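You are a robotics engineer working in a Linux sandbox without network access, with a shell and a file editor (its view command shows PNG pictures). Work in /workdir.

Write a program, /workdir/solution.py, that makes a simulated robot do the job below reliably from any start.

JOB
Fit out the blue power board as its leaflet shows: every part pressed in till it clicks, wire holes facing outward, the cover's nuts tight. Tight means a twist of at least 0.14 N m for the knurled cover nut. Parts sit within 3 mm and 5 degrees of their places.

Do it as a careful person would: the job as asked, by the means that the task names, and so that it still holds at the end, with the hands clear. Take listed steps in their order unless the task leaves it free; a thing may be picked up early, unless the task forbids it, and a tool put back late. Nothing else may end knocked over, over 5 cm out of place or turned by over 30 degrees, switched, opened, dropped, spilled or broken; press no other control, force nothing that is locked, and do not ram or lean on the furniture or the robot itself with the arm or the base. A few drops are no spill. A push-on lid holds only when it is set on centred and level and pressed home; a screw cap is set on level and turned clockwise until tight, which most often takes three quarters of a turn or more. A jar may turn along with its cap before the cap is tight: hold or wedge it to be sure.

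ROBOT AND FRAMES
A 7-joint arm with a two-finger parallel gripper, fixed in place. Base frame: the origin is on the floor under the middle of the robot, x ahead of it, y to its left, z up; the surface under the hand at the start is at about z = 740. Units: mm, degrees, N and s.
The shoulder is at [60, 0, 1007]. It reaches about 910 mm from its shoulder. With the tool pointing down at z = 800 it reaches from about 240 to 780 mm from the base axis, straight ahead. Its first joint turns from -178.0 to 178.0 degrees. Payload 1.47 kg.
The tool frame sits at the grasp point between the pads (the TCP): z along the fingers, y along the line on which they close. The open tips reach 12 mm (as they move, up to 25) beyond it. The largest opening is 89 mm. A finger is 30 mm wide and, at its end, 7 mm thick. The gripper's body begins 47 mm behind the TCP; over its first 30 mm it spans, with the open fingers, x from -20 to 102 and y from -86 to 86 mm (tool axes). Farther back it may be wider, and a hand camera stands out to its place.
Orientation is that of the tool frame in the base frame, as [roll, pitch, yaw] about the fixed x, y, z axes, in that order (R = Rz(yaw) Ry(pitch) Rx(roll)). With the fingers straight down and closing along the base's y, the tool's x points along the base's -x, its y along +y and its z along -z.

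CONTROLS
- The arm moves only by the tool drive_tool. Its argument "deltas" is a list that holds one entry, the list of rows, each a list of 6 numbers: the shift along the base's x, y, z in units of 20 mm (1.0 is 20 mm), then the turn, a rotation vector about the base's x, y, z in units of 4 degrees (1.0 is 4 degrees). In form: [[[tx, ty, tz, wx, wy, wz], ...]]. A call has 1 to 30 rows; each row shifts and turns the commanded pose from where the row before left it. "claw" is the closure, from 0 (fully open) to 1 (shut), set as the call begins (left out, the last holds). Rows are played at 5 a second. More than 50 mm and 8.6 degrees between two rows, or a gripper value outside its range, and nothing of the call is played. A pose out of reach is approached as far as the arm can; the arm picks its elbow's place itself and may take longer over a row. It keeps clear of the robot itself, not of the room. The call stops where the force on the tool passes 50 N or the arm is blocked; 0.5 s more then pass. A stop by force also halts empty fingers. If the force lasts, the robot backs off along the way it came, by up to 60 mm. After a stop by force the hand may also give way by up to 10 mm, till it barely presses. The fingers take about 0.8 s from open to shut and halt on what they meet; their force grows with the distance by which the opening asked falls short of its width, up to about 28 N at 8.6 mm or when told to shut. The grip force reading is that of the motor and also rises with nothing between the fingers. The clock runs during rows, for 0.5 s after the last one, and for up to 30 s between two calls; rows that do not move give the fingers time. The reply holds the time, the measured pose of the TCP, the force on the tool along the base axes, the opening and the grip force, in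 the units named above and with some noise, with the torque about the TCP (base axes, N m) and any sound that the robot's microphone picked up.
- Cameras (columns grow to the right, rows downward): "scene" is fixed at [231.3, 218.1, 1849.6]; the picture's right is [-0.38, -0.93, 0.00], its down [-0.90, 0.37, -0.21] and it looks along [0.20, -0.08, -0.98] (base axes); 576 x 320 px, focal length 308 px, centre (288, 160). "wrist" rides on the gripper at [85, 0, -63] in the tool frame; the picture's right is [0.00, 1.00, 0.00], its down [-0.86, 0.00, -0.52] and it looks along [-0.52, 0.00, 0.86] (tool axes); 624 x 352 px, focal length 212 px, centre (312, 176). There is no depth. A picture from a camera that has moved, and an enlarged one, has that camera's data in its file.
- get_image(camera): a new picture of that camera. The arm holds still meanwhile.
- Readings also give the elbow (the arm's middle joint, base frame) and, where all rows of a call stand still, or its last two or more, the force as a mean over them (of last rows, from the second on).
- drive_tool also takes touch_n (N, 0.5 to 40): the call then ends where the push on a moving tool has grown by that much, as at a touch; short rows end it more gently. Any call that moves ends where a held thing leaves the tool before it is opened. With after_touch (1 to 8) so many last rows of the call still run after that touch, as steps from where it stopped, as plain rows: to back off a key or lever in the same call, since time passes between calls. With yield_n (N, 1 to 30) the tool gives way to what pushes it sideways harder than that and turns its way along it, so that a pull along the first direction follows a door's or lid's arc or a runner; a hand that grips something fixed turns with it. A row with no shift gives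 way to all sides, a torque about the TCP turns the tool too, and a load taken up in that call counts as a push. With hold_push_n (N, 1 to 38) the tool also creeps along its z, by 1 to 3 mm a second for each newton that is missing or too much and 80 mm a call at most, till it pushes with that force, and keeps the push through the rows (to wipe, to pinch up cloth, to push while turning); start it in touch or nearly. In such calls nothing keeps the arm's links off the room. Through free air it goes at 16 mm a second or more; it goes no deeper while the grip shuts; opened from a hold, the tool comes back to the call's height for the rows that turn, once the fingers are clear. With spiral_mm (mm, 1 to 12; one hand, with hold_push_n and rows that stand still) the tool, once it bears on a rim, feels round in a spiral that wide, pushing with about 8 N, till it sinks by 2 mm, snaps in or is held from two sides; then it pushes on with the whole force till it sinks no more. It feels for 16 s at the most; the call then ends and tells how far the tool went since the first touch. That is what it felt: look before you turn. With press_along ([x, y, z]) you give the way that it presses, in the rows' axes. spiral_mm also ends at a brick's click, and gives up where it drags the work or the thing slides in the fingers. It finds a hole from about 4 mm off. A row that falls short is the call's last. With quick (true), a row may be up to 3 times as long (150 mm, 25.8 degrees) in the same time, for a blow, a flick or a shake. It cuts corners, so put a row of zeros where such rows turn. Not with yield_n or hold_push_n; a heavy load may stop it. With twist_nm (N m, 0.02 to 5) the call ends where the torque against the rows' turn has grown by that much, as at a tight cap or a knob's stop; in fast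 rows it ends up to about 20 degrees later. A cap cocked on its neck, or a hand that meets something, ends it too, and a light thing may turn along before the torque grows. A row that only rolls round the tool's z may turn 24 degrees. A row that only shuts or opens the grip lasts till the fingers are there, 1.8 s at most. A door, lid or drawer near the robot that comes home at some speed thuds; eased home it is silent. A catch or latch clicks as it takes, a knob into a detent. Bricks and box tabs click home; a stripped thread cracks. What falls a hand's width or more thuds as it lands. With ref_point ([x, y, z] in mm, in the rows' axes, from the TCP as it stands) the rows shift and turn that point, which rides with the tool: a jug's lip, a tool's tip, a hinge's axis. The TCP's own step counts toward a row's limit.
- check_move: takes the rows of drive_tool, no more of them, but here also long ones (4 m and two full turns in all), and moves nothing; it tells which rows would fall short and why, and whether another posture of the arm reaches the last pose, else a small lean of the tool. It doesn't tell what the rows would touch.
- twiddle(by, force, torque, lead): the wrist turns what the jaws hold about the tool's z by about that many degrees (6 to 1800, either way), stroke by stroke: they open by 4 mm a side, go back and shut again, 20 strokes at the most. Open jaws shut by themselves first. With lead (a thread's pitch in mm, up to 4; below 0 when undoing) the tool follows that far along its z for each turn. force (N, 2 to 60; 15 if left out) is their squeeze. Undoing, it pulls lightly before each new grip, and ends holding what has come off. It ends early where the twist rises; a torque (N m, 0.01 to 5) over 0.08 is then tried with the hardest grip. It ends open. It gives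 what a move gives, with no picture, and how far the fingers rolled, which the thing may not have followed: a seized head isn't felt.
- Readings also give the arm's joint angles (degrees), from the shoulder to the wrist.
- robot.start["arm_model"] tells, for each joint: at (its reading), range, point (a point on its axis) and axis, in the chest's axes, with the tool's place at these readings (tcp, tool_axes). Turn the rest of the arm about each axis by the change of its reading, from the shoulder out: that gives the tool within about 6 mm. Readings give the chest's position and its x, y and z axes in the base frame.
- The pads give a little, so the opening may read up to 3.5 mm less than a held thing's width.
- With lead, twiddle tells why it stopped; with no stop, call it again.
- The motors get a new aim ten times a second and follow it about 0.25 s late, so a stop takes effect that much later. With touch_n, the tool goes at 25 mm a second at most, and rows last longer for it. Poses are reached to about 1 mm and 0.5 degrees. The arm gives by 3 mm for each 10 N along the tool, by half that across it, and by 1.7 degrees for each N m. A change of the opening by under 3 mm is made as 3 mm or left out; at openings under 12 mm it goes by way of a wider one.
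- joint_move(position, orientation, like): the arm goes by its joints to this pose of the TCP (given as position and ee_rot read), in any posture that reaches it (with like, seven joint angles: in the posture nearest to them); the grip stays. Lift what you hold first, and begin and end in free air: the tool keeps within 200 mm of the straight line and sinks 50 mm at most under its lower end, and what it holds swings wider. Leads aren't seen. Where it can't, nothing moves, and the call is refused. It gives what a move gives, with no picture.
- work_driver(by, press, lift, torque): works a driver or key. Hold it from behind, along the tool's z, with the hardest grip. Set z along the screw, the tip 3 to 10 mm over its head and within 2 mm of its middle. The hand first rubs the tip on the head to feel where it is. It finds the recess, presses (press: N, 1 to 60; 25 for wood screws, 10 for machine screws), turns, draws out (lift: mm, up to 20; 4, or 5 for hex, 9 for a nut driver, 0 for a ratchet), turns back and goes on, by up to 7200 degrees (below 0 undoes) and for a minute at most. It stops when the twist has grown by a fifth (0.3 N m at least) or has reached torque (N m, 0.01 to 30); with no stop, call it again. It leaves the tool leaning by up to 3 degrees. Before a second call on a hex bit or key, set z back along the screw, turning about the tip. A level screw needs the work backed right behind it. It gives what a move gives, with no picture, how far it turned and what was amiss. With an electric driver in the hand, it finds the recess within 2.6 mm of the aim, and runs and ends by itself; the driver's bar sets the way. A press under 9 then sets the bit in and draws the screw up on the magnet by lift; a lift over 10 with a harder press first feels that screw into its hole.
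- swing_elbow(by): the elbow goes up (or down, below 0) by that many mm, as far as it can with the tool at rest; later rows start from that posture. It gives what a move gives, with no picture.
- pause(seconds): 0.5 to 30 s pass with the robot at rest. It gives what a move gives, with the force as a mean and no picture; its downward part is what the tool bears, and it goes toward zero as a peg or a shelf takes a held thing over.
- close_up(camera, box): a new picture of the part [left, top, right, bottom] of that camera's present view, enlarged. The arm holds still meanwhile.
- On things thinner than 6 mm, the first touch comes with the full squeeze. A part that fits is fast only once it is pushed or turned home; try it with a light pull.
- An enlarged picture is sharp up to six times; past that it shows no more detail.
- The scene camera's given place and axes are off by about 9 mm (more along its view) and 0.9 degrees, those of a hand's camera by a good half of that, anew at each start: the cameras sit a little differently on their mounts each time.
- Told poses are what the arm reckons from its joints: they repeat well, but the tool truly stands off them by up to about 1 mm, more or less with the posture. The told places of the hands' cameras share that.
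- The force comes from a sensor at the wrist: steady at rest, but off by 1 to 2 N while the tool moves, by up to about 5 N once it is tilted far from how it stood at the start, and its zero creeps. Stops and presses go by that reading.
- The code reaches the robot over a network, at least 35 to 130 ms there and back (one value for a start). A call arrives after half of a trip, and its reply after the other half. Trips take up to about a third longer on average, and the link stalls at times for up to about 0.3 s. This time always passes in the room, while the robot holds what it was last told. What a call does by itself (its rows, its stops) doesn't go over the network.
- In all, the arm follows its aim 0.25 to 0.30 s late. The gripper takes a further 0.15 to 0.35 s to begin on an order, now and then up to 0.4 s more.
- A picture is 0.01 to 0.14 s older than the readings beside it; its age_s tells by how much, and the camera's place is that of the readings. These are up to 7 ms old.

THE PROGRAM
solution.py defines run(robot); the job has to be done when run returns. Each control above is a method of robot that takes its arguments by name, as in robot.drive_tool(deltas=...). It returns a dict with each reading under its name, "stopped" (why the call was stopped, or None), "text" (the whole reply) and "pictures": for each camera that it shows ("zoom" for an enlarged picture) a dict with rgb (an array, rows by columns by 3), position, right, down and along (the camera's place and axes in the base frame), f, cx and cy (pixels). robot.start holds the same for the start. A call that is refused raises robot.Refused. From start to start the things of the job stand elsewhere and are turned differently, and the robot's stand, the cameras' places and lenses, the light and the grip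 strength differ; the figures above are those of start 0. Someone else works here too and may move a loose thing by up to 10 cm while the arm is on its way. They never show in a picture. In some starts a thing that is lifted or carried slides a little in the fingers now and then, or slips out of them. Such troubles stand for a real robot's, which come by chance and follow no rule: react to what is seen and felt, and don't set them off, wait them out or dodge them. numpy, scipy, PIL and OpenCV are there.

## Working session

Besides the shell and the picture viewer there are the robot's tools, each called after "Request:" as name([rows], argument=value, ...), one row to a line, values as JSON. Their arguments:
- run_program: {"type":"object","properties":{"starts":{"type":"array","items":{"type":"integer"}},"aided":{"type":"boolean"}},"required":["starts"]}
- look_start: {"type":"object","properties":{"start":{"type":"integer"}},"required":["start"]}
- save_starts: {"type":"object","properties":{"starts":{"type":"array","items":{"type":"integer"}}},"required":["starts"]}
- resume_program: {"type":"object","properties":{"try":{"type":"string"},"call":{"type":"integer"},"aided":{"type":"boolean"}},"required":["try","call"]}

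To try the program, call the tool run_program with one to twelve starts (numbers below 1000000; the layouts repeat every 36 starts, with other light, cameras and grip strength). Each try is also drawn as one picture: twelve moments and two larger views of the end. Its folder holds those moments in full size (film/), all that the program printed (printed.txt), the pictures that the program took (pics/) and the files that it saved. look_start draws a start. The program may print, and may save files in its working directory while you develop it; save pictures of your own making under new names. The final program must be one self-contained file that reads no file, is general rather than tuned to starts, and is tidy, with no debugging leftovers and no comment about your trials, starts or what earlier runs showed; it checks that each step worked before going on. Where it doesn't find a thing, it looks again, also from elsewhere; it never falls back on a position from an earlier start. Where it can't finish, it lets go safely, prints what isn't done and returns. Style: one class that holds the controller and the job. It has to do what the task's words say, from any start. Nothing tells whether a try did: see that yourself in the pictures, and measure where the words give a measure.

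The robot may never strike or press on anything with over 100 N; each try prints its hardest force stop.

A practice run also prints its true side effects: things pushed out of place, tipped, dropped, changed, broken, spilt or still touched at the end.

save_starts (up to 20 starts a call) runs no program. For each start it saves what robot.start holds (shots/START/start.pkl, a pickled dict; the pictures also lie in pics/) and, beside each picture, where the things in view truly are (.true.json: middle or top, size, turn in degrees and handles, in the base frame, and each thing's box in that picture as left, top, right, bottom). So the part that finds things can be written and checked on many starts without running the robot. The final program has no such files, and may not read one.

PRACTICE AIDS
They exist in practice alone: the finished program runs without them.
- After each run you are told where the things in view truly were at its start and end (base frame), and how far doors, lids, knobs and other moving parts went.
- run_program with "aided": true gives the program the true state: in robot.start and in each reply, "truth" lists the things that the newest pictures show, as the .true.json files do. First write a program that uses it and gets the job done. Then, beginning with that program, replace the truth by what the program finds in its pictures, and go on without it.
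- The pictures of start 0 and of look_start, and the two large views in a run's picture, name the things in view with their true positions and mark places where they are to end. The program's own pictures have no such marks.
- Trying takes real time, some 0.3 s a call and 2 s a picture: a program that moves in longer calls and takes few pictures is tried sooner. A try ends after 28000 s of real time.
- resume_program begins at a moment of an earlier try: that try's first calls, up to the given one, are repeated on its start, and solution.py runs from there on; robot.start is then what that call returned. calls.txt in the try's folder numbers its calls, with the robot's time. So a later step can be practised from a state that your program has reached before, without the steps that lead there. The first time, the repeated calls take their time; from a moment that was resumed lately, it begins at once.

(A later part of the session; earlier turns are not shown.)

Request:
run_program(starts=[202,212,213,215,181,183,191,196,200,207])

```text
start 202: the program ran to its end; ended at 3132 s after 2073 calls; force stops 1, the hardest at 50 N; side effects: none; picture: runs/034_start202/film.png
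truly, at the start (base frame, mm): blue power board middle [545.0, 95.0, 765.0], turned -91.0 degrees; clear fuse cover middle [673.0, 88.0, 747.0], turned -90.0 degrees; black relay middle [408.0, 132.0, 754.0], turned 27.0 degrees; grey relay middle [342.0, 286.0, 754.0], turned 155.0 degrees; yellow relay middle [667.0, 224.0, 754.0], turned 113.0 degrees; teal relay middle [425.0, 213.0, 754.0], turned 26.0 degrees; purple blade fuse middle [677.0, -75.0, 748.0], turned -139.0 degrees; orange blade fuse middle [616.0, -157.0, 748.0], turned -109.0 degrees; brown blade fuse middle [703.0, -69.0, 742.0], turned 169.0 degrees; blue blade fuse middle [782.0, -237.0, 742.0], turned -65.0 degrees; yellow blade fuse middle [583.0, -254.0, 749.0], turned -91.0 degrees; finned converter module middle [362.0, 215.0, 754.0], turned 60.0 degrees; round alarm buzzer middle [442.0, 439.0, 751.0], turned -53.0 degrees; six pole terminal middle [406.0, 3.0, 747.0], turned -112.0 degrees; two pole terminal middle [650.0, -142.0, 753.0], turned -156.0 degrees; four pole terminal middle [672.0, -37.0, 747.0], turned -38.0 degrees
truly, at the end (base frame, mm): blue power board middle [544.0, 94.0, 765.0], turned -91.0 degrees; clear fuse cover middle [545.0, 121.0, 769.0], turned -91.0 degrees; black relay middle [594.0, 191.0, 770.0], turned -92.0 degrees; grey relay middle [593.0, 145.0, 770.0], turned -92.0 degrees; yellow relay middle [591.0, 99.0, 770.0], turned -91.0 degrees; teal relay middle [590.0, 53.0, 770.0], turned -91.0 degrees; purple blade fuse middle [547.0, 180.0, 761.0], turned 89.0 degrees; orange blade fuse middle [546.0, 156.0, 761.0], turned -91.0 degrees; brown blade fuse middle [545.0, 132.0, 761.0], turned 89.0 degrees; red blade fuse middle [545.0, 108.0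, 762.0], turned -91.0 degrees; blue blade fuse middle [544.0, 84.0, 761.0], turned -91.0 degrees; yellow blade fuse middle [544.0, 60.0, 761.0], turned 89.0 degrees; finned converter module middle [584.0, -1.0, 766.0], turned -91.0 degrees; round alarm buzzer middle [534.0, -6.0, 762.0], turned -90.0 degrees; six pole terminal middle [497.0, 185.0, 761.0], turned -91.0 degrees; two pole terminal middle [496.0, 140.0, 761.0], turned -90.0 degrees
The board is fitted out.

start 212: the program ran to its end; ended at 3117 s after 1968 calls; force stops 0; side effects: none; picture: runs/034_start212/film.png
truly, at the start (base frame, mm): blue power board middle [560.0, 46.0, 765.0], turned -87.0 degrees; clear fuse cover middle [720.0, 33.0, 747.0], turned -101.0 degrees; black relay middle [371.0, 134.0, 754.0], turned 90.0 degrees; grey relay middle [738.0, 186.0, 754.0], turned 70.0 degrees; yellow relay middle [514.0, 275.0, 760.0], turned 77.0 degrees; teal relay middle [524.0, 391.0, 754.0], turned -72.0 degrees; purple blade fuse middle [654.0, -127.0, 748.0], turned 166.0 degrees; orange blade fuse middle [399.0, -275.0, 742.0], turned -158.0 degrees; brown blade fuse middle [610.0, -303.0, 745.0], turned -90.0 degrees; red blade fuse middle [360.0, -243.0, 742.0], turned -35.0 degrees; blue blade fuse middle [369.0, -117.0, 742.0], turned -25.0 degrees; yellow blade fuse middle [377.0, 29.0, 742.0], turned -3.0 degrees; finned converter module middle [640.0, 354.0, 757.0], turned -116.0 degrees; round alarm buzzer middle [431.0, 244.0, 751.0], turned -41.0 degrees; six pole terminal middle [684.0, -278.0, 753.0], turned -127.0 degrees; two pole terminal middle [766.0, -215.0, 747.0], turned 60.0 degrees
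truly, at the end (base frame, mm): blue power board middle [560.0, 46.0, 765.0], turned -87.0 degrees; clear fuse cover middle [558.0, 72.0, 769.0], turned -87.0 degrees; black relay middle [602.0, 146.0, 770.0], turned -88.0 degrees; grey relay middle [604.0, 100.0, 770.0], turned -87.0 degrees; yellow relay middle [606.0, 54.0, 771.0], turned -87.0 degrees; teal relay middle [609.0, 8.0, 770.0], turned -87.0 degrees; purple blade fuse middle [556.0, 132.0, 761.0], turned 93.0 degrees; orange blade fuse middle [557.0, 108.0, 761.0], turned -87.0 degrees; brown blade fuse middle [558.0, 84.0, 761.0], turned -87.0 degrees; red blade fuse middle [559.0, 60.0, 761.0], turned -87.0 degrees; blue blade fuse middle [561.0, 36.0, 761.0], turned -87.0 degrees; yellow blade fuse middle [562.0, 12.0, 761.0], turned -87.0 degrees; finned converter module middle [607.0, -46.0, 766.0], turned -87.0 degrees; round alarm buzzer middle [557.0, -54.0, 762.0], turned -87.0 degrees; six pole terminal middle [506.0, 133.0, 761.0], turned -87.0 degrees; two pole terminal middle [508.0, 88.0, 761.0], turned -87.0 degrees
The board is fitted out.

start 213: the program ran to its end; ended at 1378 s after 894 calls; force stops 0; side effects: none; picture: runs/034_start213/film.png
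truly, at the start (base frame, mm): blue power board middle [423.0, 53.0, 765.0], turned -178.0 degrees; clear fuse cover middle [628.0, -13.0, 747.0], turned 68.0 degrees; black relay middle [734.0, 85.0, 754.0], turned -92.0 degrees; grey relay middle [488.0, 194.0, 765.0], turned -15.0 degrees; yellow relay middle [654.0, 366.0, 754.0], turned -103.0 degrees; teal relay middle [361.0, 193.0, 754.0], turned -167.0 degrees; purple blade fuse middle [511.0, -83.0, 742.0], turned -10.0 degrees; orange blade fuse middle [682.0, -369.0, 742.0], turned -4.0 degrees; brown blade fuse middle [679.0, -226.0, 748.0], turned -97.0 degrees; red blade fuse middle [416.0, -100.0, 742.0], turned -74.0 degrees; blue blade fuse middle [521.0, -262.0, 748.0], turned -97.0 degrees; yellow blade fuse middle [740.0, -218.0, 742.0], turned -33.0 degrees; finned converter module middle [527.0, 346.0, 754.0], turned 114.0 degrees; round alarm buzzer middle [734.0, -94.0, 751.0], turned -60.0 degrees; six pole terminal middle [423.0, -198.0, 747.0], turned -171.0 degrees; two pole terminal middle [729.0, -39.0, 747.0], turned 100.0 degrees
truly, at the end (base frame, mm): blue power board middle [423.0, 53.0, 765.0], turned -178.0 degrees; clear fuse cover middle [628.0, -13.0, 747.0], turned 68.0 degrees; black relay middle [734.0, 85.0, 754.0], turned -92.0 degrees; grey relay middle [488.0, 194.0, 765.0], turned -15.0 degrees; teal relay middle [361.0, 193.0, 754.0], turned -167.0 degrees; purple blade fuse middle [509.0, 56.0, 761.0], turned 2.0 degrees; orange blade fuse middle [485.0, 55.0, 762.0], turned 2.0 degrees; brown blade fuse middle [461.0, 54.0, 761.0], turned 2.0 degrees; red blade fuse middle [437.0, 53.0, 761.0], turned 2.0 degrees; blue blade fuse middle [524.0, -257.0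, 748.0], turned -66.0 degrees; yellow blade fuse middle [389.0, 51.0, 762.0], turned -178.0 degrees; finned converter module middle [527.0, 346.0, 754.0], turned 114.0 degrees; round alarm buzzer middle [734.0, -94.0, 751.0], turned -60.0 degrees; six pole terminal middle [423.0, -198.0, 747.0], turned -171.0 degrees; two pole terminal middle [729.0, -39.0, 747.0], turned 100.0 degrees; four pole terminal middle [741.0, -360.0, 747.0], turned -142.0 degrees
blue fuse: the jaws can't get at it
blue fuse: the jaws can't get at it
blue fuse: the jaws can't get at it
blue fuse: the jaws can't get at it
blue fuse: the jaws can't get at it
blue fuse: the jaws can't get at it
blue fuse: the jaws can't get at it
blue fuse: the jaws can't get at it
blue fuse: the jaws can't get at it
blue fuse: the jaws can't get at it
blue fuse: the jaws can't get at it
blue fuse: the jaws can't get at it
blue fuse: the jaws can't get at it
blue fuse: the jaws can't get at it
blue fuse: the jaws can't get at it
blue fuse: the jaws can't get at it
blue fuse: the jaws can't get at it
blue fuse: the jaws can't get at it
blue fuse: the jaws can't get at it
blue fuse: the jaws can't get at it
blue fuse: the jaws can't get at it
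blue fuse: the jaws can't get at it
blue fuse: the jaws can't get at it
blue fuse: the jaws can't get at it
blue fuse: the jaws can't get at it
blue fuse: the jaws can't get at it
blue fuse: the jaws can't get at it
Not fitted: blue fuse, cover, left nut, right nut, black relay, grey relay, yellow relay, teal relay, buzzer, module, 6 pole terminal, 2 pole terminal, 4 pole terminal, 3 pole terminal, 5 pole terminal

start 215: the program ran to its end; ended at 3636 s after 2341 calls; force stops 0; side effects: none; picture: runs/034_start215/film.png
truly, at the start (base frame, mm): blue power board middle [548.0, 38.0, 765.0], turned -90.0 degrees; clear fuse cover middle [666.0, 40.0, 747.0], turned -89.0 degrees; black relay middle [304.0, 258.0, 754.0], turned 11.0 degrees; grey relay middle [727.0, 97.0, 754.0], turned -141.0 degrees; yellow relay middle [665.0, 236.0, 760.0], turned -17.0 degrees; teal relay middle [402.0, 320.0, 754.0], turned 0.0 degrees; purple blade fuse middle [624.0, -297.0, 745.0], turned -94.0 degrees; orange blade fuse middle [519.0, -185.0, 748.0], turned 35.0 degrees; brown blade fuse middle [479.0, -221.0, 749.0], turned 117.0 degrees; red blade fuse middle [336.0, -246.0, 742.0], turned -69.0 degrees; blue blade fuse middle [664.0, -120.0, 747.0], turned 79.0 degrees; yellow blade fuse middle [419.0, -90.0, 742.0], turned 1.0 degrees; finned converter module middle [757.0, 342.0, 754.0], turned 18.0 degrees; round alarm buzzer middle [330.0, 108.0, 751.0], turned 155.0 degrees; six pole terminal middle [348.0, -5.0, 747.0], turned 38.0 degrees; two pole terminal middle [377.0, -232.0, 747.0], turned 171.0 degrees
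truly, at the end (base frame, mm): blue power board middle [547.0, 38.0, 765.0], turned -90.0 degrees; clear fuse cover middle [548.0, 64.0, 769.0], turned -90.0 degrees; grey relay middle [594.0, 89.0, 770.0], turned -90.0 degrees; yellow relay middle [594.0, 44.0, 770.0], turned -90.0 degrees; teal relay middle [594.0, -2.0, 770.0], turned -90.0 degrees; purple blade fuse middle [547.0, 124.0, 761.0], turned 90.0 degrees; orange blade fuse middle [547.0, 100.0, 761.0], turned 90.0 degrees; brown blade fuse middle [547.0, 76.0, 761.0], turned -90.0 degrees; red blade fuse middle [547.0, 52.0, 761.0], turned -90.0 degrees; blue blade fuse middle [547.0, 28.0, 761.0], turned -90.0 degrees; yellow blade fuse middle [547.0, 4.0, 761.0], turned -90.0 degrees; finned converter module middle [589.0, -56.0, 766.0], turned -90.0 degrees; round alarm buzzer middle [539.0, -62.0, 762.0], turned -88.0 degrees; six pole terminal middle [497.0, 128.0, 761.0], turned -90.0 degrees; two pole terminal middle [497.0, 83.0, 761.0], turned -90.0 degrees; four pole terminal middle [497.0, 40.0, 761.0], turned -90.0 degrees
orange fuse: it doesn't look as it did
red fuse: it doesn't look as it did
blue fuse: it doesn't look as it did
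black relay: it slipped out of the fingers
yellow relay: it slipped out of the fingers
module: it slipped out of the fingers
The board is fitted out.

start 181: the program ran to its end; ended at 3240 s after 2142 calls; force stops 0; side effects: none; picture: runs/034_start181/film.png
truly, at the start (base frame, mm): blue power board middle [560.0, -6.0, 765.0], turned -93.0 degrees; clear fuse cover middle [673.0, -12.0, 747.0], turned -90.0 degrees; black relay middle [438.0, 292.0, 754.0], turned 172.0 degrees; grey relay middle [418.0, 87.0, 754.0], turned -159.0 degrees; yellow relay middle [654.0, 399.0, 754.0], turned -87.0 degrees; teal relay middle [626.0, 269.0, 764.0], turned 157.0 degrees; purple blade fuse middle [720.0, -180.0, 742.0], turned 140.0 degrees; orange blade fuse middle [747.0, -276.0, 742.0], turned -131.0 degrees; brown blade fuse middle [627.0, -239.0, 748.0], turned -143.0 degrees; red blade fuse middle [318.0, -198.0, 742.0], turned 162.0 degrees; blue blade fuse middle [430.0, -194.0, 742.0], turned 15.0 degrees; yellow blade fuse middle [553.0, -278.0, 748.0], turned -169.0 degrees; finned converter module middle [719.0, 230.0, 754.0], turned -177.0 degrees; round alarm buzzer middle [724.0, -129.0, 751.0], turned -110.0 degrees; six pole terminal middle [300.0, -120.0, 747.0], turned 81.0 degrees; two pole terminal middle [410.0, -358.0, 747.0], turned -165.0 degrees
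truly, at the end (base frame, mm): blue power board middle [560.0, -6.0, 765.0], turned -93.0 degrees; clear fuse cover middle [561.0, 20.0, 769.0], turned -93.0 degrees; black relay middle [612.0, 89.0, 770.0], turned -93.0 degrees; grey relay middle [609.0, 43.0, 770.0], turned -93.0 degrees; yellow relay middle [607.0, -3.0, 770.0], turned -93.0 degrees; teal relay middle [604.0, -49.0, 770.0], turned -93.0 degrees; purple blade fuse middle [564.0, 79.0, 761.0], turned 87.0 degrees; orange blade fuse middle [563.0, 56.0, 761.0], turned -93.0 degrees; brown blade fuse middle [562.0, 32.0, 762.0], turned -93.0 degrees; red blade fuse middle [561.0, 8.0, 761.0], turned -93.0 degrees; blue blade fuse middle [559.0, -16.0, 761.0], turned -93.0 degrees; yellow blade fuse middle [558.0, -40.0, 761.0], turned -93.0 degrees; finned converter module middle [596.0, -102.0, 766.0], turned -93.0 degrees; round alarm buzzer middle [546.0, -106.0, 762.0], turned 88.0 degrees; six pole terminal middle [515.0, 86.0, 761.0], turned -93.0 degrees; two pole terminal middle [512.0, 41.0, 761.0], turned -93.0 degrees
cover: it slipped out of the fingers
6 pole terminal: it slipped out of the fingers
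The board is fitted out.

start 183: the program ran to its end; ended at 2506 s after 1586 calls; force stops 0; side effects: none; picture: runs/034_start183/film.png
truly, at the start (base frame, mm): blue power board middle [371.0, 48.0, 765.0], turned -84.0 degrees; clear fuse cover middle [618.0, -42.0, 747.0], turned -82.0 degrees; black relay middle [431.0, 322.0, 754.0], turned 139.0 degrees; grey relay middle [706.0, 78.0, 754.0], turned 170.0 degrees; yellow relay middle [716.0, 164.0, 754.0], turned 163.0 degrees; teal relay middle [623.0, 107.0, 754.0], turned -32.0 degrees; purple blade fuse middle [532.0, 22.0, 742.0], turned 54.0 degrees; orange blade fuse middle [698.0, -175.0, 746.0], turned 0.0 degrees; brown blade fuse middle [524.0, -215.0, 748.0], turned -165.0 degrees; red blade fuse middle [562.0, -334.0, 748.0], turned 178.0 degrees; blue blade fuse middle [428.0, -159.0, 742.0], turned 7.0 degrees; yellow blade fuse middle [532.0, -130.0, 742.0], turned -78.0 degrees; finned converter module middle [735.0, 254.0, 754.0], turned -97.0 degrees; round alarm buzzer middle [716.0, 6.0, 751.0], turned 78.0 degrees; six pole terminal middle [414.0, -294.0, 747.0], turned 132.0 degrees; two pole terminal middle [379.0, -231.0, 747.0], turned -113.0 degrees
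truly, at the end (base frame, mm): blue power board middle [370.0, 48.0, 765.0], turned -84.0 degrees; clear fuse cover middle [367.0, 74.0, 769.0], turned -84.0 degrees; black relay middle [406.0, 151.0, 770.0], turned -84.0 degrees; yellow relay middle [416.0, 59.0, 771.0], turned -84.0 degrees; teal relay middle [420.0, 13.0, 770.0], turned -84.0 degrees; purple blade fuse middle [361.0, 134.0, 762.0], turned 96.0 degrees; orange blade fuse middle [363.0, 110.0, 762.0], turned -84.0 degrees; brown blade fuse middle [366.0, 86.0, 762.0], turned -84.0 degrees; red blade fuse middle [368.0, 62.0, 761.0], turned -84.0 degrees; blue blade fuse middle [371.0, 38.0, 761.0], turned -84.0 degrees; yellow blade fuse middle [373.0, 14.0, 761.0], turned -84.0 degrees; finned converter module middle [421.0, -41.0, 766.0], turned -84.0 degrees; round alarm buzzer middle [372.0, -52.0, 762.0], turned 96.0 degrees; six pole terminal middle [310.0, 132.0, 761.0], turned -84.0 degrees; two pole terminal middle [315.0, 88.0, 761.0], turned -84.0 degrees; four pole terminal middle [320.0, 45.0, 761.0], turned -84.0 degrees
module: the jaws didn't get it
The board is fitted out.

start 191: the program ran to its end; ended at 2126 s after 1436 calls; force stops 0; side effects: none; picture: runs/034_start191/film.png
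truly, at the start (base frame, mm): blue power board middle [546.0, -10.0, 765.0], turned -92.0 degrees; clear fuse cover middle [709.0, -44.0, 747.0], turned -94.0 degrees; black relay middle [723.0, 264.0, 754.0], turned 118.0 degrees; grey relay middle [725.0, 119.0, 754.0], turned 2.0 degrees; yellow relay middle [526.0, 292.0, 760.0], turned 82.0 degrees; teal relay middle [663.0, 352.0, 754.0], turned -42.0 degrees; purple blade fuse middle [672.0, -344.0, 748.0], turned -96.0 degrees; orange blade fuse middle [469.0, -267.0, 747.0], turned -163.0 degrees; brown blade fuse middle [410.0, -364.0, 742.0], turned -17.0 degrees; red blade fuse middle [395.0, -224.0, 742.0], turned -167.0 degrees; blue blade fuse middle [582.0, -183.0, 748.0], turned -8.0 degrees; yellow blade fuse middle [762.0, -253.0, 742.0], turned 84.0 degrees; finned converter module middle [396.0, 275.0, 754.0], turned -80.0 degrees; round alarm buzzer middle [519.0, 357.0, 751.0], turned 101.0 degrees; six pole terminal middle [651.0, -258.0, 753.0], turned -22.0 degrees; two pole terminal middle [485.0, -365.0, 747.0], turned -57.0 degrees
truly, at the end (base frame, mm): blue power board middle [551.0, -72.0, 765.0], turned -93.0 degrees; clear fuse cover middle [709.0, -44.0, 747.0], turned -94.0 degrees; black relay middle [723.0, 264.0, 754.0], turned 118.0 degrees; grey relay middle [725.0, 119.0, 754.0], turned 2.0 degrees; yellow relay middle [526.0, 292.0, 760.0], turned 82.0 degrees; teal relay middle [663.0, 352.0, 754.0], turned -42.0 degrees; purple blade fuse middle [555.0, 13.0, 761.0], turned -93.0 degrees; orange blade fuse middle [554.0, -11.0, 761.0], turned -93.0 degrees; brown blade fuse middle [552.0, -34.0, 761.0], turned -93.0 degrees; red blade fuse middle [551.0, -58.0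, 761.0], turned -93.0 degrees; blue blade fuse middle [550.0, -82.0, 765.0], turned -93.0 degrees; yellow blade fuse middle [549.0, -106.0, 761.0], turned -93.0 degrees; finned converter module middle [396.0, 275.0, 754.0], turned -80.0 degrees; round alarm buzzer middle [519.0, 357.0, 751.0], turned 101.0 degrees; six pole terminal middle [650.0, -292.0, 753.0], turned -25.0 degrees; two pole terminal middle [478.0, -381.0, 747.0], turned -97.0 degrees
red fuse: it doesn't look as it did
blue fuse: the arm was stopped on its way
blue fuse: it isn't to be seen
blue fuse: it isn't where it was seen
blue fuse: it isn't where it was seen
blue fuse: it isn't to be seen
yellow fuse: it doesn't look as it did
yellow fuse: it isn't where it was seen
Not fitted: blue fuse, cover, left nut, right nut, black relay, grey relay, yellow relay, teal relay, buzzer, module, 6 pole terminal, 2 pole terminal, 4 pole terminal, 3 pole terminal, 5 pole terminal

start 196: the program ran to its end; ended at 3165 s after 2225 calls; force stops 0; side effects: none; picture: runs/034_start196/film.png
truly, at the start (base frame, mm): blue power board middle [548.0, 88.0, 765.0], turned -90.0 degrees; clear fuse cover middle [720.0, 107.0, 747.0], turned 87.0 degrees; black relay middle [604.0, 340.0, 760.0], turned -23.0 degrees; grey relay middle [354.0, 248.0, 754.0], turned 87.0 degrees; yellow relay middle [390.0, 178.0, 754.0], turned 120.0 degrees; teal relay middle [676.0, 287.0, 760.0], turned 0.0 degrees; purple blade fuse middle [665.0, -7.0, 742.0], turned -86.0 degrees; brown blade fuse middle [566.0, -252.0, 742.0], turned 23.0 degrees; red blade fuse middle [356.0, -213.0, 742.0], turned -100.0 degrees; blue blade fuse middle [377.0, -283.0, 742.0], turned -131.0 degrees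; yellow blade fuse middle [434.0, -56.0, 742.0], turned -77.0 degrees; finned converter module middle [603.0, 440.0, 754.0], turned -143.0 degrees; round alarm buzzer middle [455.0, 447.0, 751.0], turned 123.0 degrees; six pole terminal middle [408.0, 35.0, 747.0], turned 79.0 degrees; two pole terminal middle [406.0, 118.0, 747.0], turned -88.0 degrees; four pole terminal middle [653.0, -52.0, 751.0], turned -176.0 degrees
truly, at the end (base frame, mm): blue power board middle [548.0, 88.0, 765.0], turned -90.0 degrees; clear fuse cover middle [505.0, 133.0, 770.0], turned 65.0 degrees; black relay middle [604.0, 340.0, 760.0], turned -23.0 degrees; grey relay middle [354.0, 248.0, 754.0], turned 87.0 degrees; yellow relay middle [390.0, 178.0, 754.0], turned 120.0 degrees; teal relay middle [676.0, 287.0, 760.0], turned 0.0 degrees; purple blade fuse middle [556.0, 137.0, 760.0], turned 85.0 degrees; orange blade fuse middle [548.0, 150.0, 761.0], turned -90.0 degrees; brown blade fuse middle [548.0, 126.0, 761.0], turned -90.0 degrees; red blade fuse middle [548.0, 102.0, 761.0], turned -90.0 degrees; blue blade fuse middle [548.0, 78.0, 761.0], turned -90.0 degrees; yellow blade fuse middle [548.0, 54.0, 761.0], turned -90.0 degrees; finned converter module middle [603.0, 440.0, 754.0], turned -143.0 degrees; round alarm buzzer middle [455.0, 447.0, 751.0], turned 123.0 degrees; six pole terminal middle [408.0, 35.0, 747.0], turned 79.0 degrees; two pole terminal middle [406.0, 118.0, 747.0], turned -88.0 degrees
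blue fuse: it slipped out of the fingers
cover: it doesn't look as it did
cover: it slipped out of the fingers
left nut: it doesn't go in
left nut: it doesn't go in
left nut: it doesn't go in
left nut: it doesn't go in
left nut: it doesn't go in
left nut: it doesn't go in
left nut: it doesn't go in
While freeing the hand: it slipped out of the fingers
right nut: it slipped out of the fingers
Not fitted: left nut, black relay, grey relay, yellow relay, teal relay, buzzer, module, 6 pole terminal, 2 pole terminal, 4 pole terminal, 3 pole terminal, 5 pole terminal

start 200: the program ran to its end; ended at 2680 s after 2046 calls; force stops 0; side effects: none; picture: runs/034_start200/film.png
truly, at the start (base frame, mm): blue power board middle [545.0, 1.0, 765.0], turned -91.0 degrees; clear fuse cover middle [373.0, 40.0, 747.0], turned 74.0 degrees; black relay middle [502.0, 265.0, 765.0], turned -76.0 degrees; grey relay middle [719.0, 54.0, 754.0], turned -12.0 degrees; yellow relay middle [719.0, 306.0, 754.0], turned 2.0 degrees; teal relay middle [662.0, 68.0, 754.0], turned -98.0 degrees; purple blade fuse middle [362.0, -83.0, 742.0], turned 61.0 degrees; orange blade fuse middle [694.0, -195.0, 747.0], turned -6.0 degrees; brown blade fuse middle [561.0, -181.0, 748.0], turned 73.0 degrees; red blade fuse middle [419.0, -133.0, 742.0], turned 40.0 degrees; blue blade fuse middle [648.0, -197.0, 748.0], turned 157.0 degrees; yellow blade fuse middle [552.0, -234.0, 748.0], turned 71.0 degrees; finned converter module middle [352.0, 250.0, 754.0], turned -47.0 degrees; round alarm buzzer middle [404.0, 326.0, 751.0], turned 137.0 degrees; six pole terminal middle [760.0, -309.0, 747.0], turned -121.0 degrees; two pole terminal middle [445.0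, -238.0, 747.0], turned -141.0 degrees
truly, at the end (base frame, mm): blue power board middle [546.0, -89.0, 765.0], turned -89.0 degrees; clear fuse cover middle [373.0, 40.0, 747.0], turned 74.0 degrees; purple blade fuse middle [545.0, -3.0, 761.0], turned 91.0 degrees; orange blade fuse middle [545.0, -27.0, 761.0], turned -89.0 degrees; brown blade fuse middle [546.0, -51.0, 761.0], turned -89.0 degrees; red blade fuse middle [546.0, -75.0, 761.0], turned -89.0 degrees; blue blade fuse middle [546.0, -99.0, 761.0], turned -89.0 degrees; yellow blade fuse middle [557.0, -284.0, 748.0], turned 72.0 degrees; six pole terminal middle [760.0, -309.0, 747.0], turned -121.0 degrees; two pole terminal middle [445.0, -238.0, 747.0], turned -141.0 degrees; three pole terminal middle [358.0, -178.0, 747.0], turned -94.0 degrees; knurled cover nut middle [736.0, -206.0, 746.0], turned -5.0 degrees; knurled cover nut middle [659.0, -384.0, 752.0], turned 23.0 degrees; fuse holder middle [588.0, -307.0, 747.0], turned -89.0 degrees; black switch plate middle [613.0, -434.0, 759.0], turned 0.0 degrees; cream spacer plate middle [613.0, -504.0, 759.0], turned 0.0 degrees
red fuse: the hand met something on its way down
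yellow fuse: it isn't where it was seen
yellow fuse: it isn't where it was seen
yellow fuse: it isn't where it was seen
yellow fuse: it isn't where it was seen
yellow fuse: it isn't where it was seen
yellow fuse: it isn't where it was seen
yellow fuse: it isn't where it was seen
yellow fuse: it isn't where it was seen
yellow fuse: it isn't where it was seen
yellow fuse: it isn't where it was seen
yellow fuse: it isn't where it was seen
yellow fuse: it isn't where it was seen
yellow fuse: it isn't where it was seen
yellow fuse: it isn't where it was seen
Not fitted: yellow fuse, cover, left nut, right nut, black relay, grey relay, yellow relay, teal relay, buzzer, module, 6 pole terminal, 2 pole terminal, 4 pole terminal, 3 pole terminal, 5 pole terminal

start 207: the program ran to its end; ended at 3094 s after 1937 calls; force stops 0; side effects: none; picture: runs/034_start207/film.png
truly, at the start (base frame, mm): blue power board middle [556.0, -16.0, 765.0], turned -89.0 degrees; clear fuse cover middle [673.0, -12.0, 747.0], turned -90.0 degrees; black relay middle [692.0, 212.0, 755.0], turned -3.0 degrees; grey relay middle [404.0, 72.0, 754.0], turned 100.0 degrees; yellow relay middle [718.0, 162.0, 754.0], turned -178.0 degrees; teal relay middle [396.0, 136.0, 754.0], turned 62.0 degrees; purple blade fuse middle [531.0, -256.0, 748.0], turned -88.0 degrees; orange blade fuse middle [482.0, -309.0, 748.0], turned -94.0 degrees; brown blade fuse middle [443.0, -218.0, 742.0], turned -22.0 degrees; red blade fuse middle [577.0, -212.0, 748.0], turned -176.0 degrees; blue blade fuse middle [588.0, -175.0, 748.0], turned 99.0 degrees; yellow blade fuse middle [421.0, -42.0, 742.0], turned 56.0 degrees; finned converter module middle [552.0, 368.0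, 754.0], turned -70.0 degrees; round alarm buzzer middle [708.0, 280.0, 751.0], turned 23.0 degrees; six pole terminal middle [703.0, -286.0, 751.0], turned 164.0 degrees; two pole terminal middle [729.0, -33.0, 747.0], turned 127.0 degrees
truly, at the end (base frame, mm): blue power board middle [555.0, -17.0, 765.0], turned -89.0 degrees; clear fuse cover middle [555.0, 9.0, 769.0], turned -89.0 degrees; black relay middle [600.0, 83.0, 770.0], turned -88.0 degrees; grey relay middle [601.0, 36.0, 770.0], turned -88.0 degrees; yellow relay middle [602.0, -10.0, 770.0], turned -89.0 degrees; teal relay middle [603.0, -55.0, 771.0], turned -88.0 degrees; purple blade fuse middle [553.0, 69.0, 761.0], turned 91.0 degrees; orange blade fuse middle [554.0, 45.0, 761.0], turned -89.0 degrees; brown blade fuse middle [554.0, 21.0, 761.0], turned -89.0 degrees; red blade fuse middle [555.0, -3.0, 761.0], turned -89.0 degrees; blue blade fuse middle [556.0, -27.0, 761.0], turned -89.0 degrees; yellow blade fuse middle [556.0, -51.0, 761.0], turned -89.0 degrees; finned converter module middle [600.0, -110.0, 766.0], turned -89.0 degrees; round alarm buzzer middle [550.0, -117.0, 762.0], turned 90.0 degrees; six pole terminal middle [503.0, 72.0, 761.0], turned -89.0 degrees; two pole terminal middle [504.0, 27.0, 761.0], turned -88.0 degrees
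purple fuse: the jaws didn't get it
module: the jaws didn't get it
module: the jaws didn't get it
6 pole terminal: that is the 5 pole terminal
The board is fitted out.
```

```bash
cd /workdir; for s in 213 191 200 196; do echo "== $s"; wc -l runs/034_start$s/calls.txt; ls runs/034_start$s/pics | wc -l; done; cat /tmp/lp.py; sed -n 1975,2330p solution.py
```

```text
== 213
894 runs/034_start213/calls.txt
404
== 191
1433 runs/034_start191/calls.txt
858
== 200
2046 runs/034_start200/calls.txt
1534
== 196
2224 runs/034_start196/calls.txt
770
import sys,json; sys.path.insert(0,'/workdir/dev')
from tools import *
def pics(run):
    calls=[l.split() for l in open(f'/workdir/runs/{run}/calls.txt')]
    cs=[(int(c[0]),float(c[1])) for c in calls if c[3] in('close_up','get_image')]
    fs=sorted([f for f in glob.glob(f'/workdir/runs/{run}/pics/*.png') if not os.path.basename(f).startswith('000')],key=lambda f:int(os.path.basename(f).split('_')[0]))
    assert len(cs)==len(fs),(len(cs),len(fs))
    return [(c,t,f) for (c,t),f in zip(cs,fs)]
def pic(f):
    p=json.load(open(f[:-4]+'.json')); p['rgb']=cv2.imread(f)[...,::-1].copy(); return p
def told(run):
    p=pic(f'/workdir/runs/{run}/pics/000_wrist.png'); return p
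if __name__=='__main__':
    run,t0,t1=sys.argv[1],float(sys.argv[2]),float(sys.argv[3]); ims=[];lab=[]
    for c,t,f in pics(run):
        if t0<t<t1:
            p=pic(f); tool=camera_pose(p)@inverse(MOUNT)
            ims.append(gam(cv2.resize(p['rgb'],(312,176),interpolation=cv2.INTER_AREA),1.2)); lab.append(f"{c} {t:.0f}s {tool[:3,3].round().astype(int)} t{angle_between(tool[:3,2],-Z):.0f}")
    grid(ims[:30],sys.argv[4],5,1,lab)

CRUISE = 75      # how high above the table the hand travels
TIGHT = 0.2      # the twist that the nuts are given, in N m
ROUNDS = 30      # how often a part is gone for
PATIENCE = 1500  # and for how many seconds
WORKDAY = 5000   # the seconds after which the job is given up


class Trouble(Exception):
    """A step didn't work out; it may be tried again."""


class BoardFitter:
    """The controller and the job."""

    def __init__(self, robot):
        self.robot = robot
        self.arm = arm_record(robot.start)
        self.hold, self.zero, self.clicks = None, np.zeros(3), 0
        self.note(robot.start)
        self.lens = robot.start["pictures"]["wrist"]
        self.mount = self.told = inverse(self.tool) @ camera_pose(self.lens)
        self.mount_quality, self.levelled, self.cast, self.first_views = 0.0, 0, None, []
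        self.fixtures = [Record(name=name, shape=shape, colour=None, frame=None) for name, shape in
                         (("board", BOARD), ("small tray", SMALL_TRAY), ("relay tray", RELAY_TRAY))]
        self.board, self.steps = self.fixtures[0], job_parts()
        self.parts = [part for step in self.steps for part in step]
        self.foreign, self.stale = np.zeros((EXTENT / 4).astype(int), np.float32), True
        self.board_doubted = False

    def things(self, *absent):
        """The known things on the table."""
        return [thing for thing in self.fixtures + self.parts
                if thing.frame is not None and not any(thing is other for other in absent)]

    def scene(self, *absent):
        """What the planners need to know."""
        return Record(arm=self.arm, joints=self.joints, fixtures=self.fixtures,
                      terrain=make_terrain(self.things(*absent), self.foreign))

    # ------------------------------------------------------------ moving

    def note(self, reply):
        self.reply = reply
        self.tool = pose(reply["position"], Rotation.from_euler("xyz", reply["ee_rot"], degrees=True).as_matrix())
        self.joints = np.array(reply["joint angles"], float)
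        self.opening = float(reply["grip_width"])
        self.force = np.array(reply.get("mean force", reply["wrist_force"]), float) - self.zero
        self.clicks += "heard: snap" in reply.get("text", "")
        if self.hold and self.opening < max(1.5, self.hold.width - 8):
            self.hold, self.stale = None, True
            raise Trouble("it slipped out of the fingers")
        return reply

    def play(self, rows, **options):
        """Plays rows given in mm and degrees."""
        rows = np.array(rows, float).reshape(-1, 6) / (20, 20, 20, 4, 4, 4)
        return self.note(self.robot.drive_tool(deltas=[rows.tolist()], **options))

    def line(self, target, pace=30.0, rest=0, **options):
        """Goes straight to a pose, by pace mm a row at most; tells whether it got through."""
        way = np.r_[target[:3, 3] - self.tool[:3, 3], turn_vector(target[:3, :3] @ self.tool[:3, :3].T)]
        count = int(max(1, np.ceil(length(way[:3]) / pace), np.ceil(length(way[3:]) / 7)))
        rows = [way / count] * count + [np.zeros(6)] * rest
        for first in range(0, len(rows), 30):
            if self.play(rows[first:first + 30], **options)["stopped"]:
                return False
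        return True

    def shift(self, way, pace=30.0, **options):
        return self.line(shifted(self.tool, way), pace, **options)

    def settle(self, target, within=0.35, tries=4):
        """Makes up for what the arm falls short of a pose close by."""
        for _ in range(tries):
            off, turned = gap(self.tool, target)
            if off < within and turned < 0.5:
                break
            self.line(target, 10)

    def grip(self, opening):
        if abs(opening - self.opening) > 1.5:
            self.play(np.zeros((4, 6)), claw=float(np.clip(1 - opening / WIDEST, 0, 1)))

    def let_go(self, play):
        """Opens the jaws by so much; the part that they held is then where they had it."""
        hold, self.hold = self.hold, None
        hold.part.frame, hold.part.failed = self.tool @ hold.frame, []
        self.grip(max(hold.width + play, 13))

    def touch(self, target, force, pace=2.0):
        """Goes from free air toward a pose; if it meets something, it eases off till it hardly presses
        and says so."""
        self.zero = self.zero + self.force
        if self.line(target, pace, touch_n=force):
            return False
        self.play(np.zeros((3, 6)))
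        self.play([np.r_[0, 0, 0.3 * max(0, self.force[2]) + 0.4, 0, 0, 0], np.zeros(6), np.zeros(6)])
        return True

    def push(self, height, rim, limit, rocking=False):
        """Presses down in steps till a click, the limit of force, or until height() says that it is down;
        above the height rim it presses gently. It gives way to the sides, but takes back the arm's own
        drift under the load. It either rocks a part that sticks, or stops where one slides off."""
        first, sent, clicks, rocked = self.tool[:3, 3], np.zeros(3), self.clicks, 0
        for _ in range(32):
            rocked += rocking and self.force[2] > 18.5
            astray = first + turn(Z * 100 * rocked)[:, 0] * min(0.6 * rocked, 1.6) - self.tool[:3, 3]
            aside = 0.2 * self.force * (self.force[2] > 2) + (0.9 if rocking else 0.4) * astray * (self.force[2] > 4)
            step = np.r_[aside[:2], -1.9 * (self.force[2] < limit)]
            self.play([np.r_[step, 0, 0, 0], np.zeros(6), np.zeros(6)])
            sent += step
            slid = self.force[2] > 11 and length((self.tool[:3, 3] - first)[:2]) > 2.4
            spent = rocked > 8 if rocking else slid or self.force[2] > (limit if height() < rim else min(limit, 13))
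            if self.clicks > clicks or height() < -2.5 or spent:
                break
        self.play([np.r_[0.9 * (self.tool[:3, 3] - first - sent), 0, 0, 0], np.zeros(6), np.zeros(6)])

    def swing(self, target, joints):
        """Goes to a pose by the joints; where that is refused, along the same curve in rows."""
        angles = Rotation.from_matrix(target[:3, :3]).as_euler("xyz", degrees=True)
        try:
            self.note(self.robot.joint_move(position=target[:3, 3].tolist(), orientation=angles.tolist(),
                                            like=joints.tolist()))
        except self.robot.Refused:
            count = int(np.abs(joints - self.joints).max() / 2) + 3
            curve = forward(self.arm, np.linspace(self.joints, joints, count))[0]
            curve[0], curve[-1] = self.tool, target
            rows = np.c_[np.diff(curve[:, :3, 3], axis=0),
                         turn_vector(curve[1:, :3, :3] @ np.swapaxes(curve[:-1, :3, :3], 1, 2))]
            for first in range(0, len(rows), 30):
                if self.play(rows[first:first + 30])["stopped"]:
                    break
        if self.reply["stopped"] or gap(self.tool, target)[0] > 25:
            self.stale = True
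            raise Trouble("the arm was stopped on its way")

    def load(self):
        """The corners of what the hand holds, in the tool's frame."""
        return carry(self.hold.frame, self.hold.part.shape.corners) if self.hold else np.zeros((0, 3))

    def rise(self, scene):
        """Takes the hand up and out into the open."""
        for stop in way_out(scene, self.tool, self.opening, self.load(), CRUISE):
            if gap(self.tool, stop)[0] > 4:
                self.line(stop)

    def travel(self, target):
        """Goes to a pose over everything that is in the way, and comes down to it with care."""
        scene = self.scene()
        if self.hold:
            self.hold.carried = True
        self.rise(scene)
        scene.joints = self.joints
        above, outside = way_out(scene, target, self.opening, self.load(), CRUISE)
        route = route_to(scene, outside, self.opening, self.load())
        for joints in route:
            self.swing(outside if joints is route[-1] else forward(self.arm, joints[None])[0][0], joints)
        if gap(outside, above)[0] > 1:
            self.line(above)
        if gap(above, target)[0] > 1:
            self.come_down(target)

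    def come_down(self, target):
        if not self.line(target, 5, touch_n=7):
            self.stale = True
            raise Trouble("the hand met something on its way down")

    # ------------------------------------------------------------ seeing

    def picture(self, point=None, zoom=1.0):
        """A view of the hand camera, enlarged about a point."""
        if zoom <= 1:
            picture = self.robot.get_image(camera="wrist")["pictures"]["wrist"]
        else:
            size = np.array(self.lens["rgb"].shape[1::-1])
            local = carry(inverse(self.tool @ self.mount), point)
            middle = local[:2] / local[2] * self.lens["f"] + (self.lens["cx"], self.lens["cy"])
            span = np.round(size / zoom)
            corner = np.clip(np.round(middle - span / 2), 0, size - span)
            box = [int(value) for value in (*corner, *(corner + span))]
            picture = self.robot.close_up(camera="wrist", box=box)["pictures"]["zoom"]
        return make_view(picture, self.opening, self.tool, self.mount)

    def look(self, point, radius, *absent):
        """A view of what lies within radius of a point, with the known things marked in it."""
        depth = carry(inverse(self.tool @ self.mount), point)[2]
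        view = self.picture(point, min(6, self.lens["cy"] * depth / self.lens["f"] / radius))
        return add_backdrop(add_colours(view, *self.cast), self.things(*absent))

    def look_around(self, point, size, radius, distance, *absent):
        """Views of a thing of about this size from three sides."""
        self.rise(self.scene())
        self.grip(WIDEST)
        views = []
        for tool in viewpoints(self.scene(*absent), self.mount, point, size, distance, 3):
            self.travel(tool)
            views.append(self.look(point, radius, *absent))
        if not views:
            raise Trouble("there is no place to look from")
        return views

    def calibrate(self, tool):
        """Finds the camera's true place on the hand, from how it sees the fingers."""
        self.travel(tool)
        views = []
        for opening in (16, 50, WIDEST):
            self.grip(opening)
            views.append(self.picture(carry(self.tool, Z * 10), 2.2 if opening > 60 else 3.5))
        mount, quality = fit_mount(views, self.told)
        if quality > self.mount_quality:
            self.mount, self.mount_quality = mount, quality

    def survey(self, aside=0):
        """Looks over the whole table, and finds the board, the trays, the parts and what else is there."""
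        if self.cast is None:
            self.calibrate(pose((520, 0, TABLE + 160), DOWN))
        self.rise(self.scene())
        self.grip(WIDEST)
        views = []
        for eye, point, yaw in survey_stations(aside):
            self.travel(viewing_pose(self.mount, eye, point, yaw))
            views.append(self.picture(point, 2))
        self.cast = self.cast or colour_cast(views)
        shifted_fixtures = self.find_fixtures([add_colours(view, *self.cast) for view in views])
        self.find_parts(views, [] if aside else self.first_views)
        again = not self.first_views and self.mount_quality < 0.92
        if again:
            spot = free_spots(self.scene())[0][0]
            self.calibrate(pose(spot + turn(Z * bearing_of(spot)) @ (85, 0, 105), hand_down(bearing_of(spot))))
        for fixture in shifted_fixtures:
            self.measure_fixture(fixture)
        if again and gap(views[0].camera, views[0].tool @ self.mount)[1] > 0.3:
            for view in views:
                view.camera = view.tool @ self.mount
            self.find_parts(views, [])
        if not aside and not self.first_views:
            self.first_views = [keepsake(view) for view in views]
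        self.stale = False

    def find_fixtures(self, views):
        """Finds the board and the trays; returns those that aren't where they were."""
        filled, news = mosaic(views, lambda view: ~view.bare, 4, TABLE + 6)[0][..., 0], []
        for fixture in self.fixtures:
            frame = find_fixture(views, filled, 4, fixture.shape)
            if frame is not None and (fixture.frame is None or not same_place(fixture, frame)):
                self.put_fixture(fixture, frame)
                news.append(fixture)
        if self.board.frame is None:
            raise Trouble("the board isn't to be seen")
        return news

    def put_fixture(self, fixture, frame):
        fixture.frame = frame
        for part in self.parts:
            if part.fitted:
                part.frame = self.board.frame @ part.seat

    def measure_fixture(self, fixture):
        """The exact pose of the board or a tray, and which way round it lies."""
        views = self.look_around(fixture.frame[:3, 3] + Z * 25, 30, 125, 260, fixture)
        fits = [fit_fixture(views, fixture.shape, fixture.frame @ flat_pose(0, 0, 0, yaw)) for yaw in (0, 180)]
        frame, share = max(fits, key=lambda fit: fit[1])
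        if share < 0.3:
            self.stale = True
            raise Trouble(f"the {fixture.name} isn't where it was seen")
        self.put_fixture(fixture, flat_pose(*frame[:2, 3], TABLE, yaw_of(frame)))

    def check_fixtures(self, views, point, reach):
        """Brings the poses of the board and the trays near a point up to date; they may have been nudged."""
        for fixture in self.fixtures:
            if fixture.frame is not None and over(fixture, point, reach):
                frame = match_nearby([add_backdrop(view, self.things(fixture)) for view in views], fixture)
                if frame is None:
                    self.measure_fixture(fixture)
                else:
                    self.put_fixture(fixture, frame)

    def find_parts(self, views, older):
        """Keeps the loose parts that are where they were, and looks for the others, first where the
        views differ from older ones; without those, it doubts all that have a missing part's colour.
        Then it maps what else is there."""
        def mark_known():
            for view in views:
                add_backdrop(view, [thing for thing in self.things() if thing.shape is not COVER or thing.fitted])

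        loose = [part for part in self.parts if not part.fitted and part.shape is not COVER]
        muddled = {part.colour for part in loose if part.frame is None and not older}
        last = [None if part.colour in muddled else part.frame for part in loose]
        for part in loose:
            part.frame = None
        mark_known()
        for part, frame in zip(loose, last):
            if frame is not None and still_there(views, part, frame):
                part.frame = frame
        mark_known()
        heights = carve(views)
        foreign = strangers(heights, self.things())
        big, fence = bulky(heights) & ~spurs(foreign), out_of_bounds(foreign)
        usual, flat = big | footprint([self.board], 0), np.zeros(big.shape)
        passes = [(signs_of, 0.85, usual, flat), (signs_of, 0.33, usual, flat), (signs_of, 0.33, big, flat),
                  (signs_of, 0.3, ndimage.binary_erosion(big, iterations=5), flat)]
        for view, old in zip(views, older):
            add_changes(view, old)
        if older:
            passes.insert(0, (new_signs_of, 0.2, flat > 0, self.scene().terrain.wide))
        for signs, least, shunned, ground in passes:
            missing = [part for part in loose if part.frame is None]
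            if missing:
                known = [part for part in self.parts if part.frame is not None]
                take_stock(views, missing, known, signs, least, shunned | fence, ground)
                mark_known()
        for part in self.parts:
            if part.shape is COVER and not part.fitted:
                part.frame = find_cover(views, bool(older))
            if part.frame is None:
                part.refuted = []
        self.foreign = strangers(carve(views), self.things())

    def lose(self, part, why):
        """Gives up what was known of a part's place."""
        part.refuted.append(carry(part.frame, part.shape.middle))
        part.frame, self.stale = None, True
        raise Trouble(why)

    def inspect(self, part):
        """Finds a loose part's exact pose from close by, and makes sure that it is the right one."""
        shape = part.shape
        for _ in range(2):
            middle = carry(part.frame, shape.middle)
            if shape is COVER:
                views = self.look_around(middle, 20, 115, 240, part)
                found = match_cover(views, part.frame, self.scene(part).terrain)
            else:
                views = self.look_around(middle, shape.radius, shape.radius + 22, 185, part)
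                self.check_fixtures(views, middle, shape.radius + 6)
                found = match_closely([add_backdrop(view, self.things(part)) for view in views], part, middle)
            if found is None:
                self.lose(part, "it isn't where it was seen")
            part.frame = found.frame
            if length(carry(found.frame, shape.middle) - middle) < 17:
                break
        if shape is not COVER:
            twin, found = true_identity(views, part, found, [other for other in self.parts if not other.fitted])
            if twin is not part:
                elsewhere, twin.frame = twin.frame, found.frame
                if elsewhere is None or any(within(twin.shape, elsewhere, place, 5) for place in part.refuted):
                    self.lose(part, f"that is the {twin.name}")
                part.refuted.append(carry(found.frame, shape.middle))
                part.frame = elsewhere
                raise Trouble(f"that is the {twin.name}")
        middle, lowest = carry(found.frame, shape.middle), carry(found.frame, shape.corners)[:, 2].min() - TABLE
        near = length(table_grid(4, 0)[..., :2] - middle[:2]) < shape.radius + 25
        if lowest > 8 and not footprint(self.things(part), 0)[cells(near, middle)]:
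            self.foreign[near & (self.foreign < 40)] = lowest
        part.frame = on_support(shape, found.frame, self.scene(part).terrain)
```

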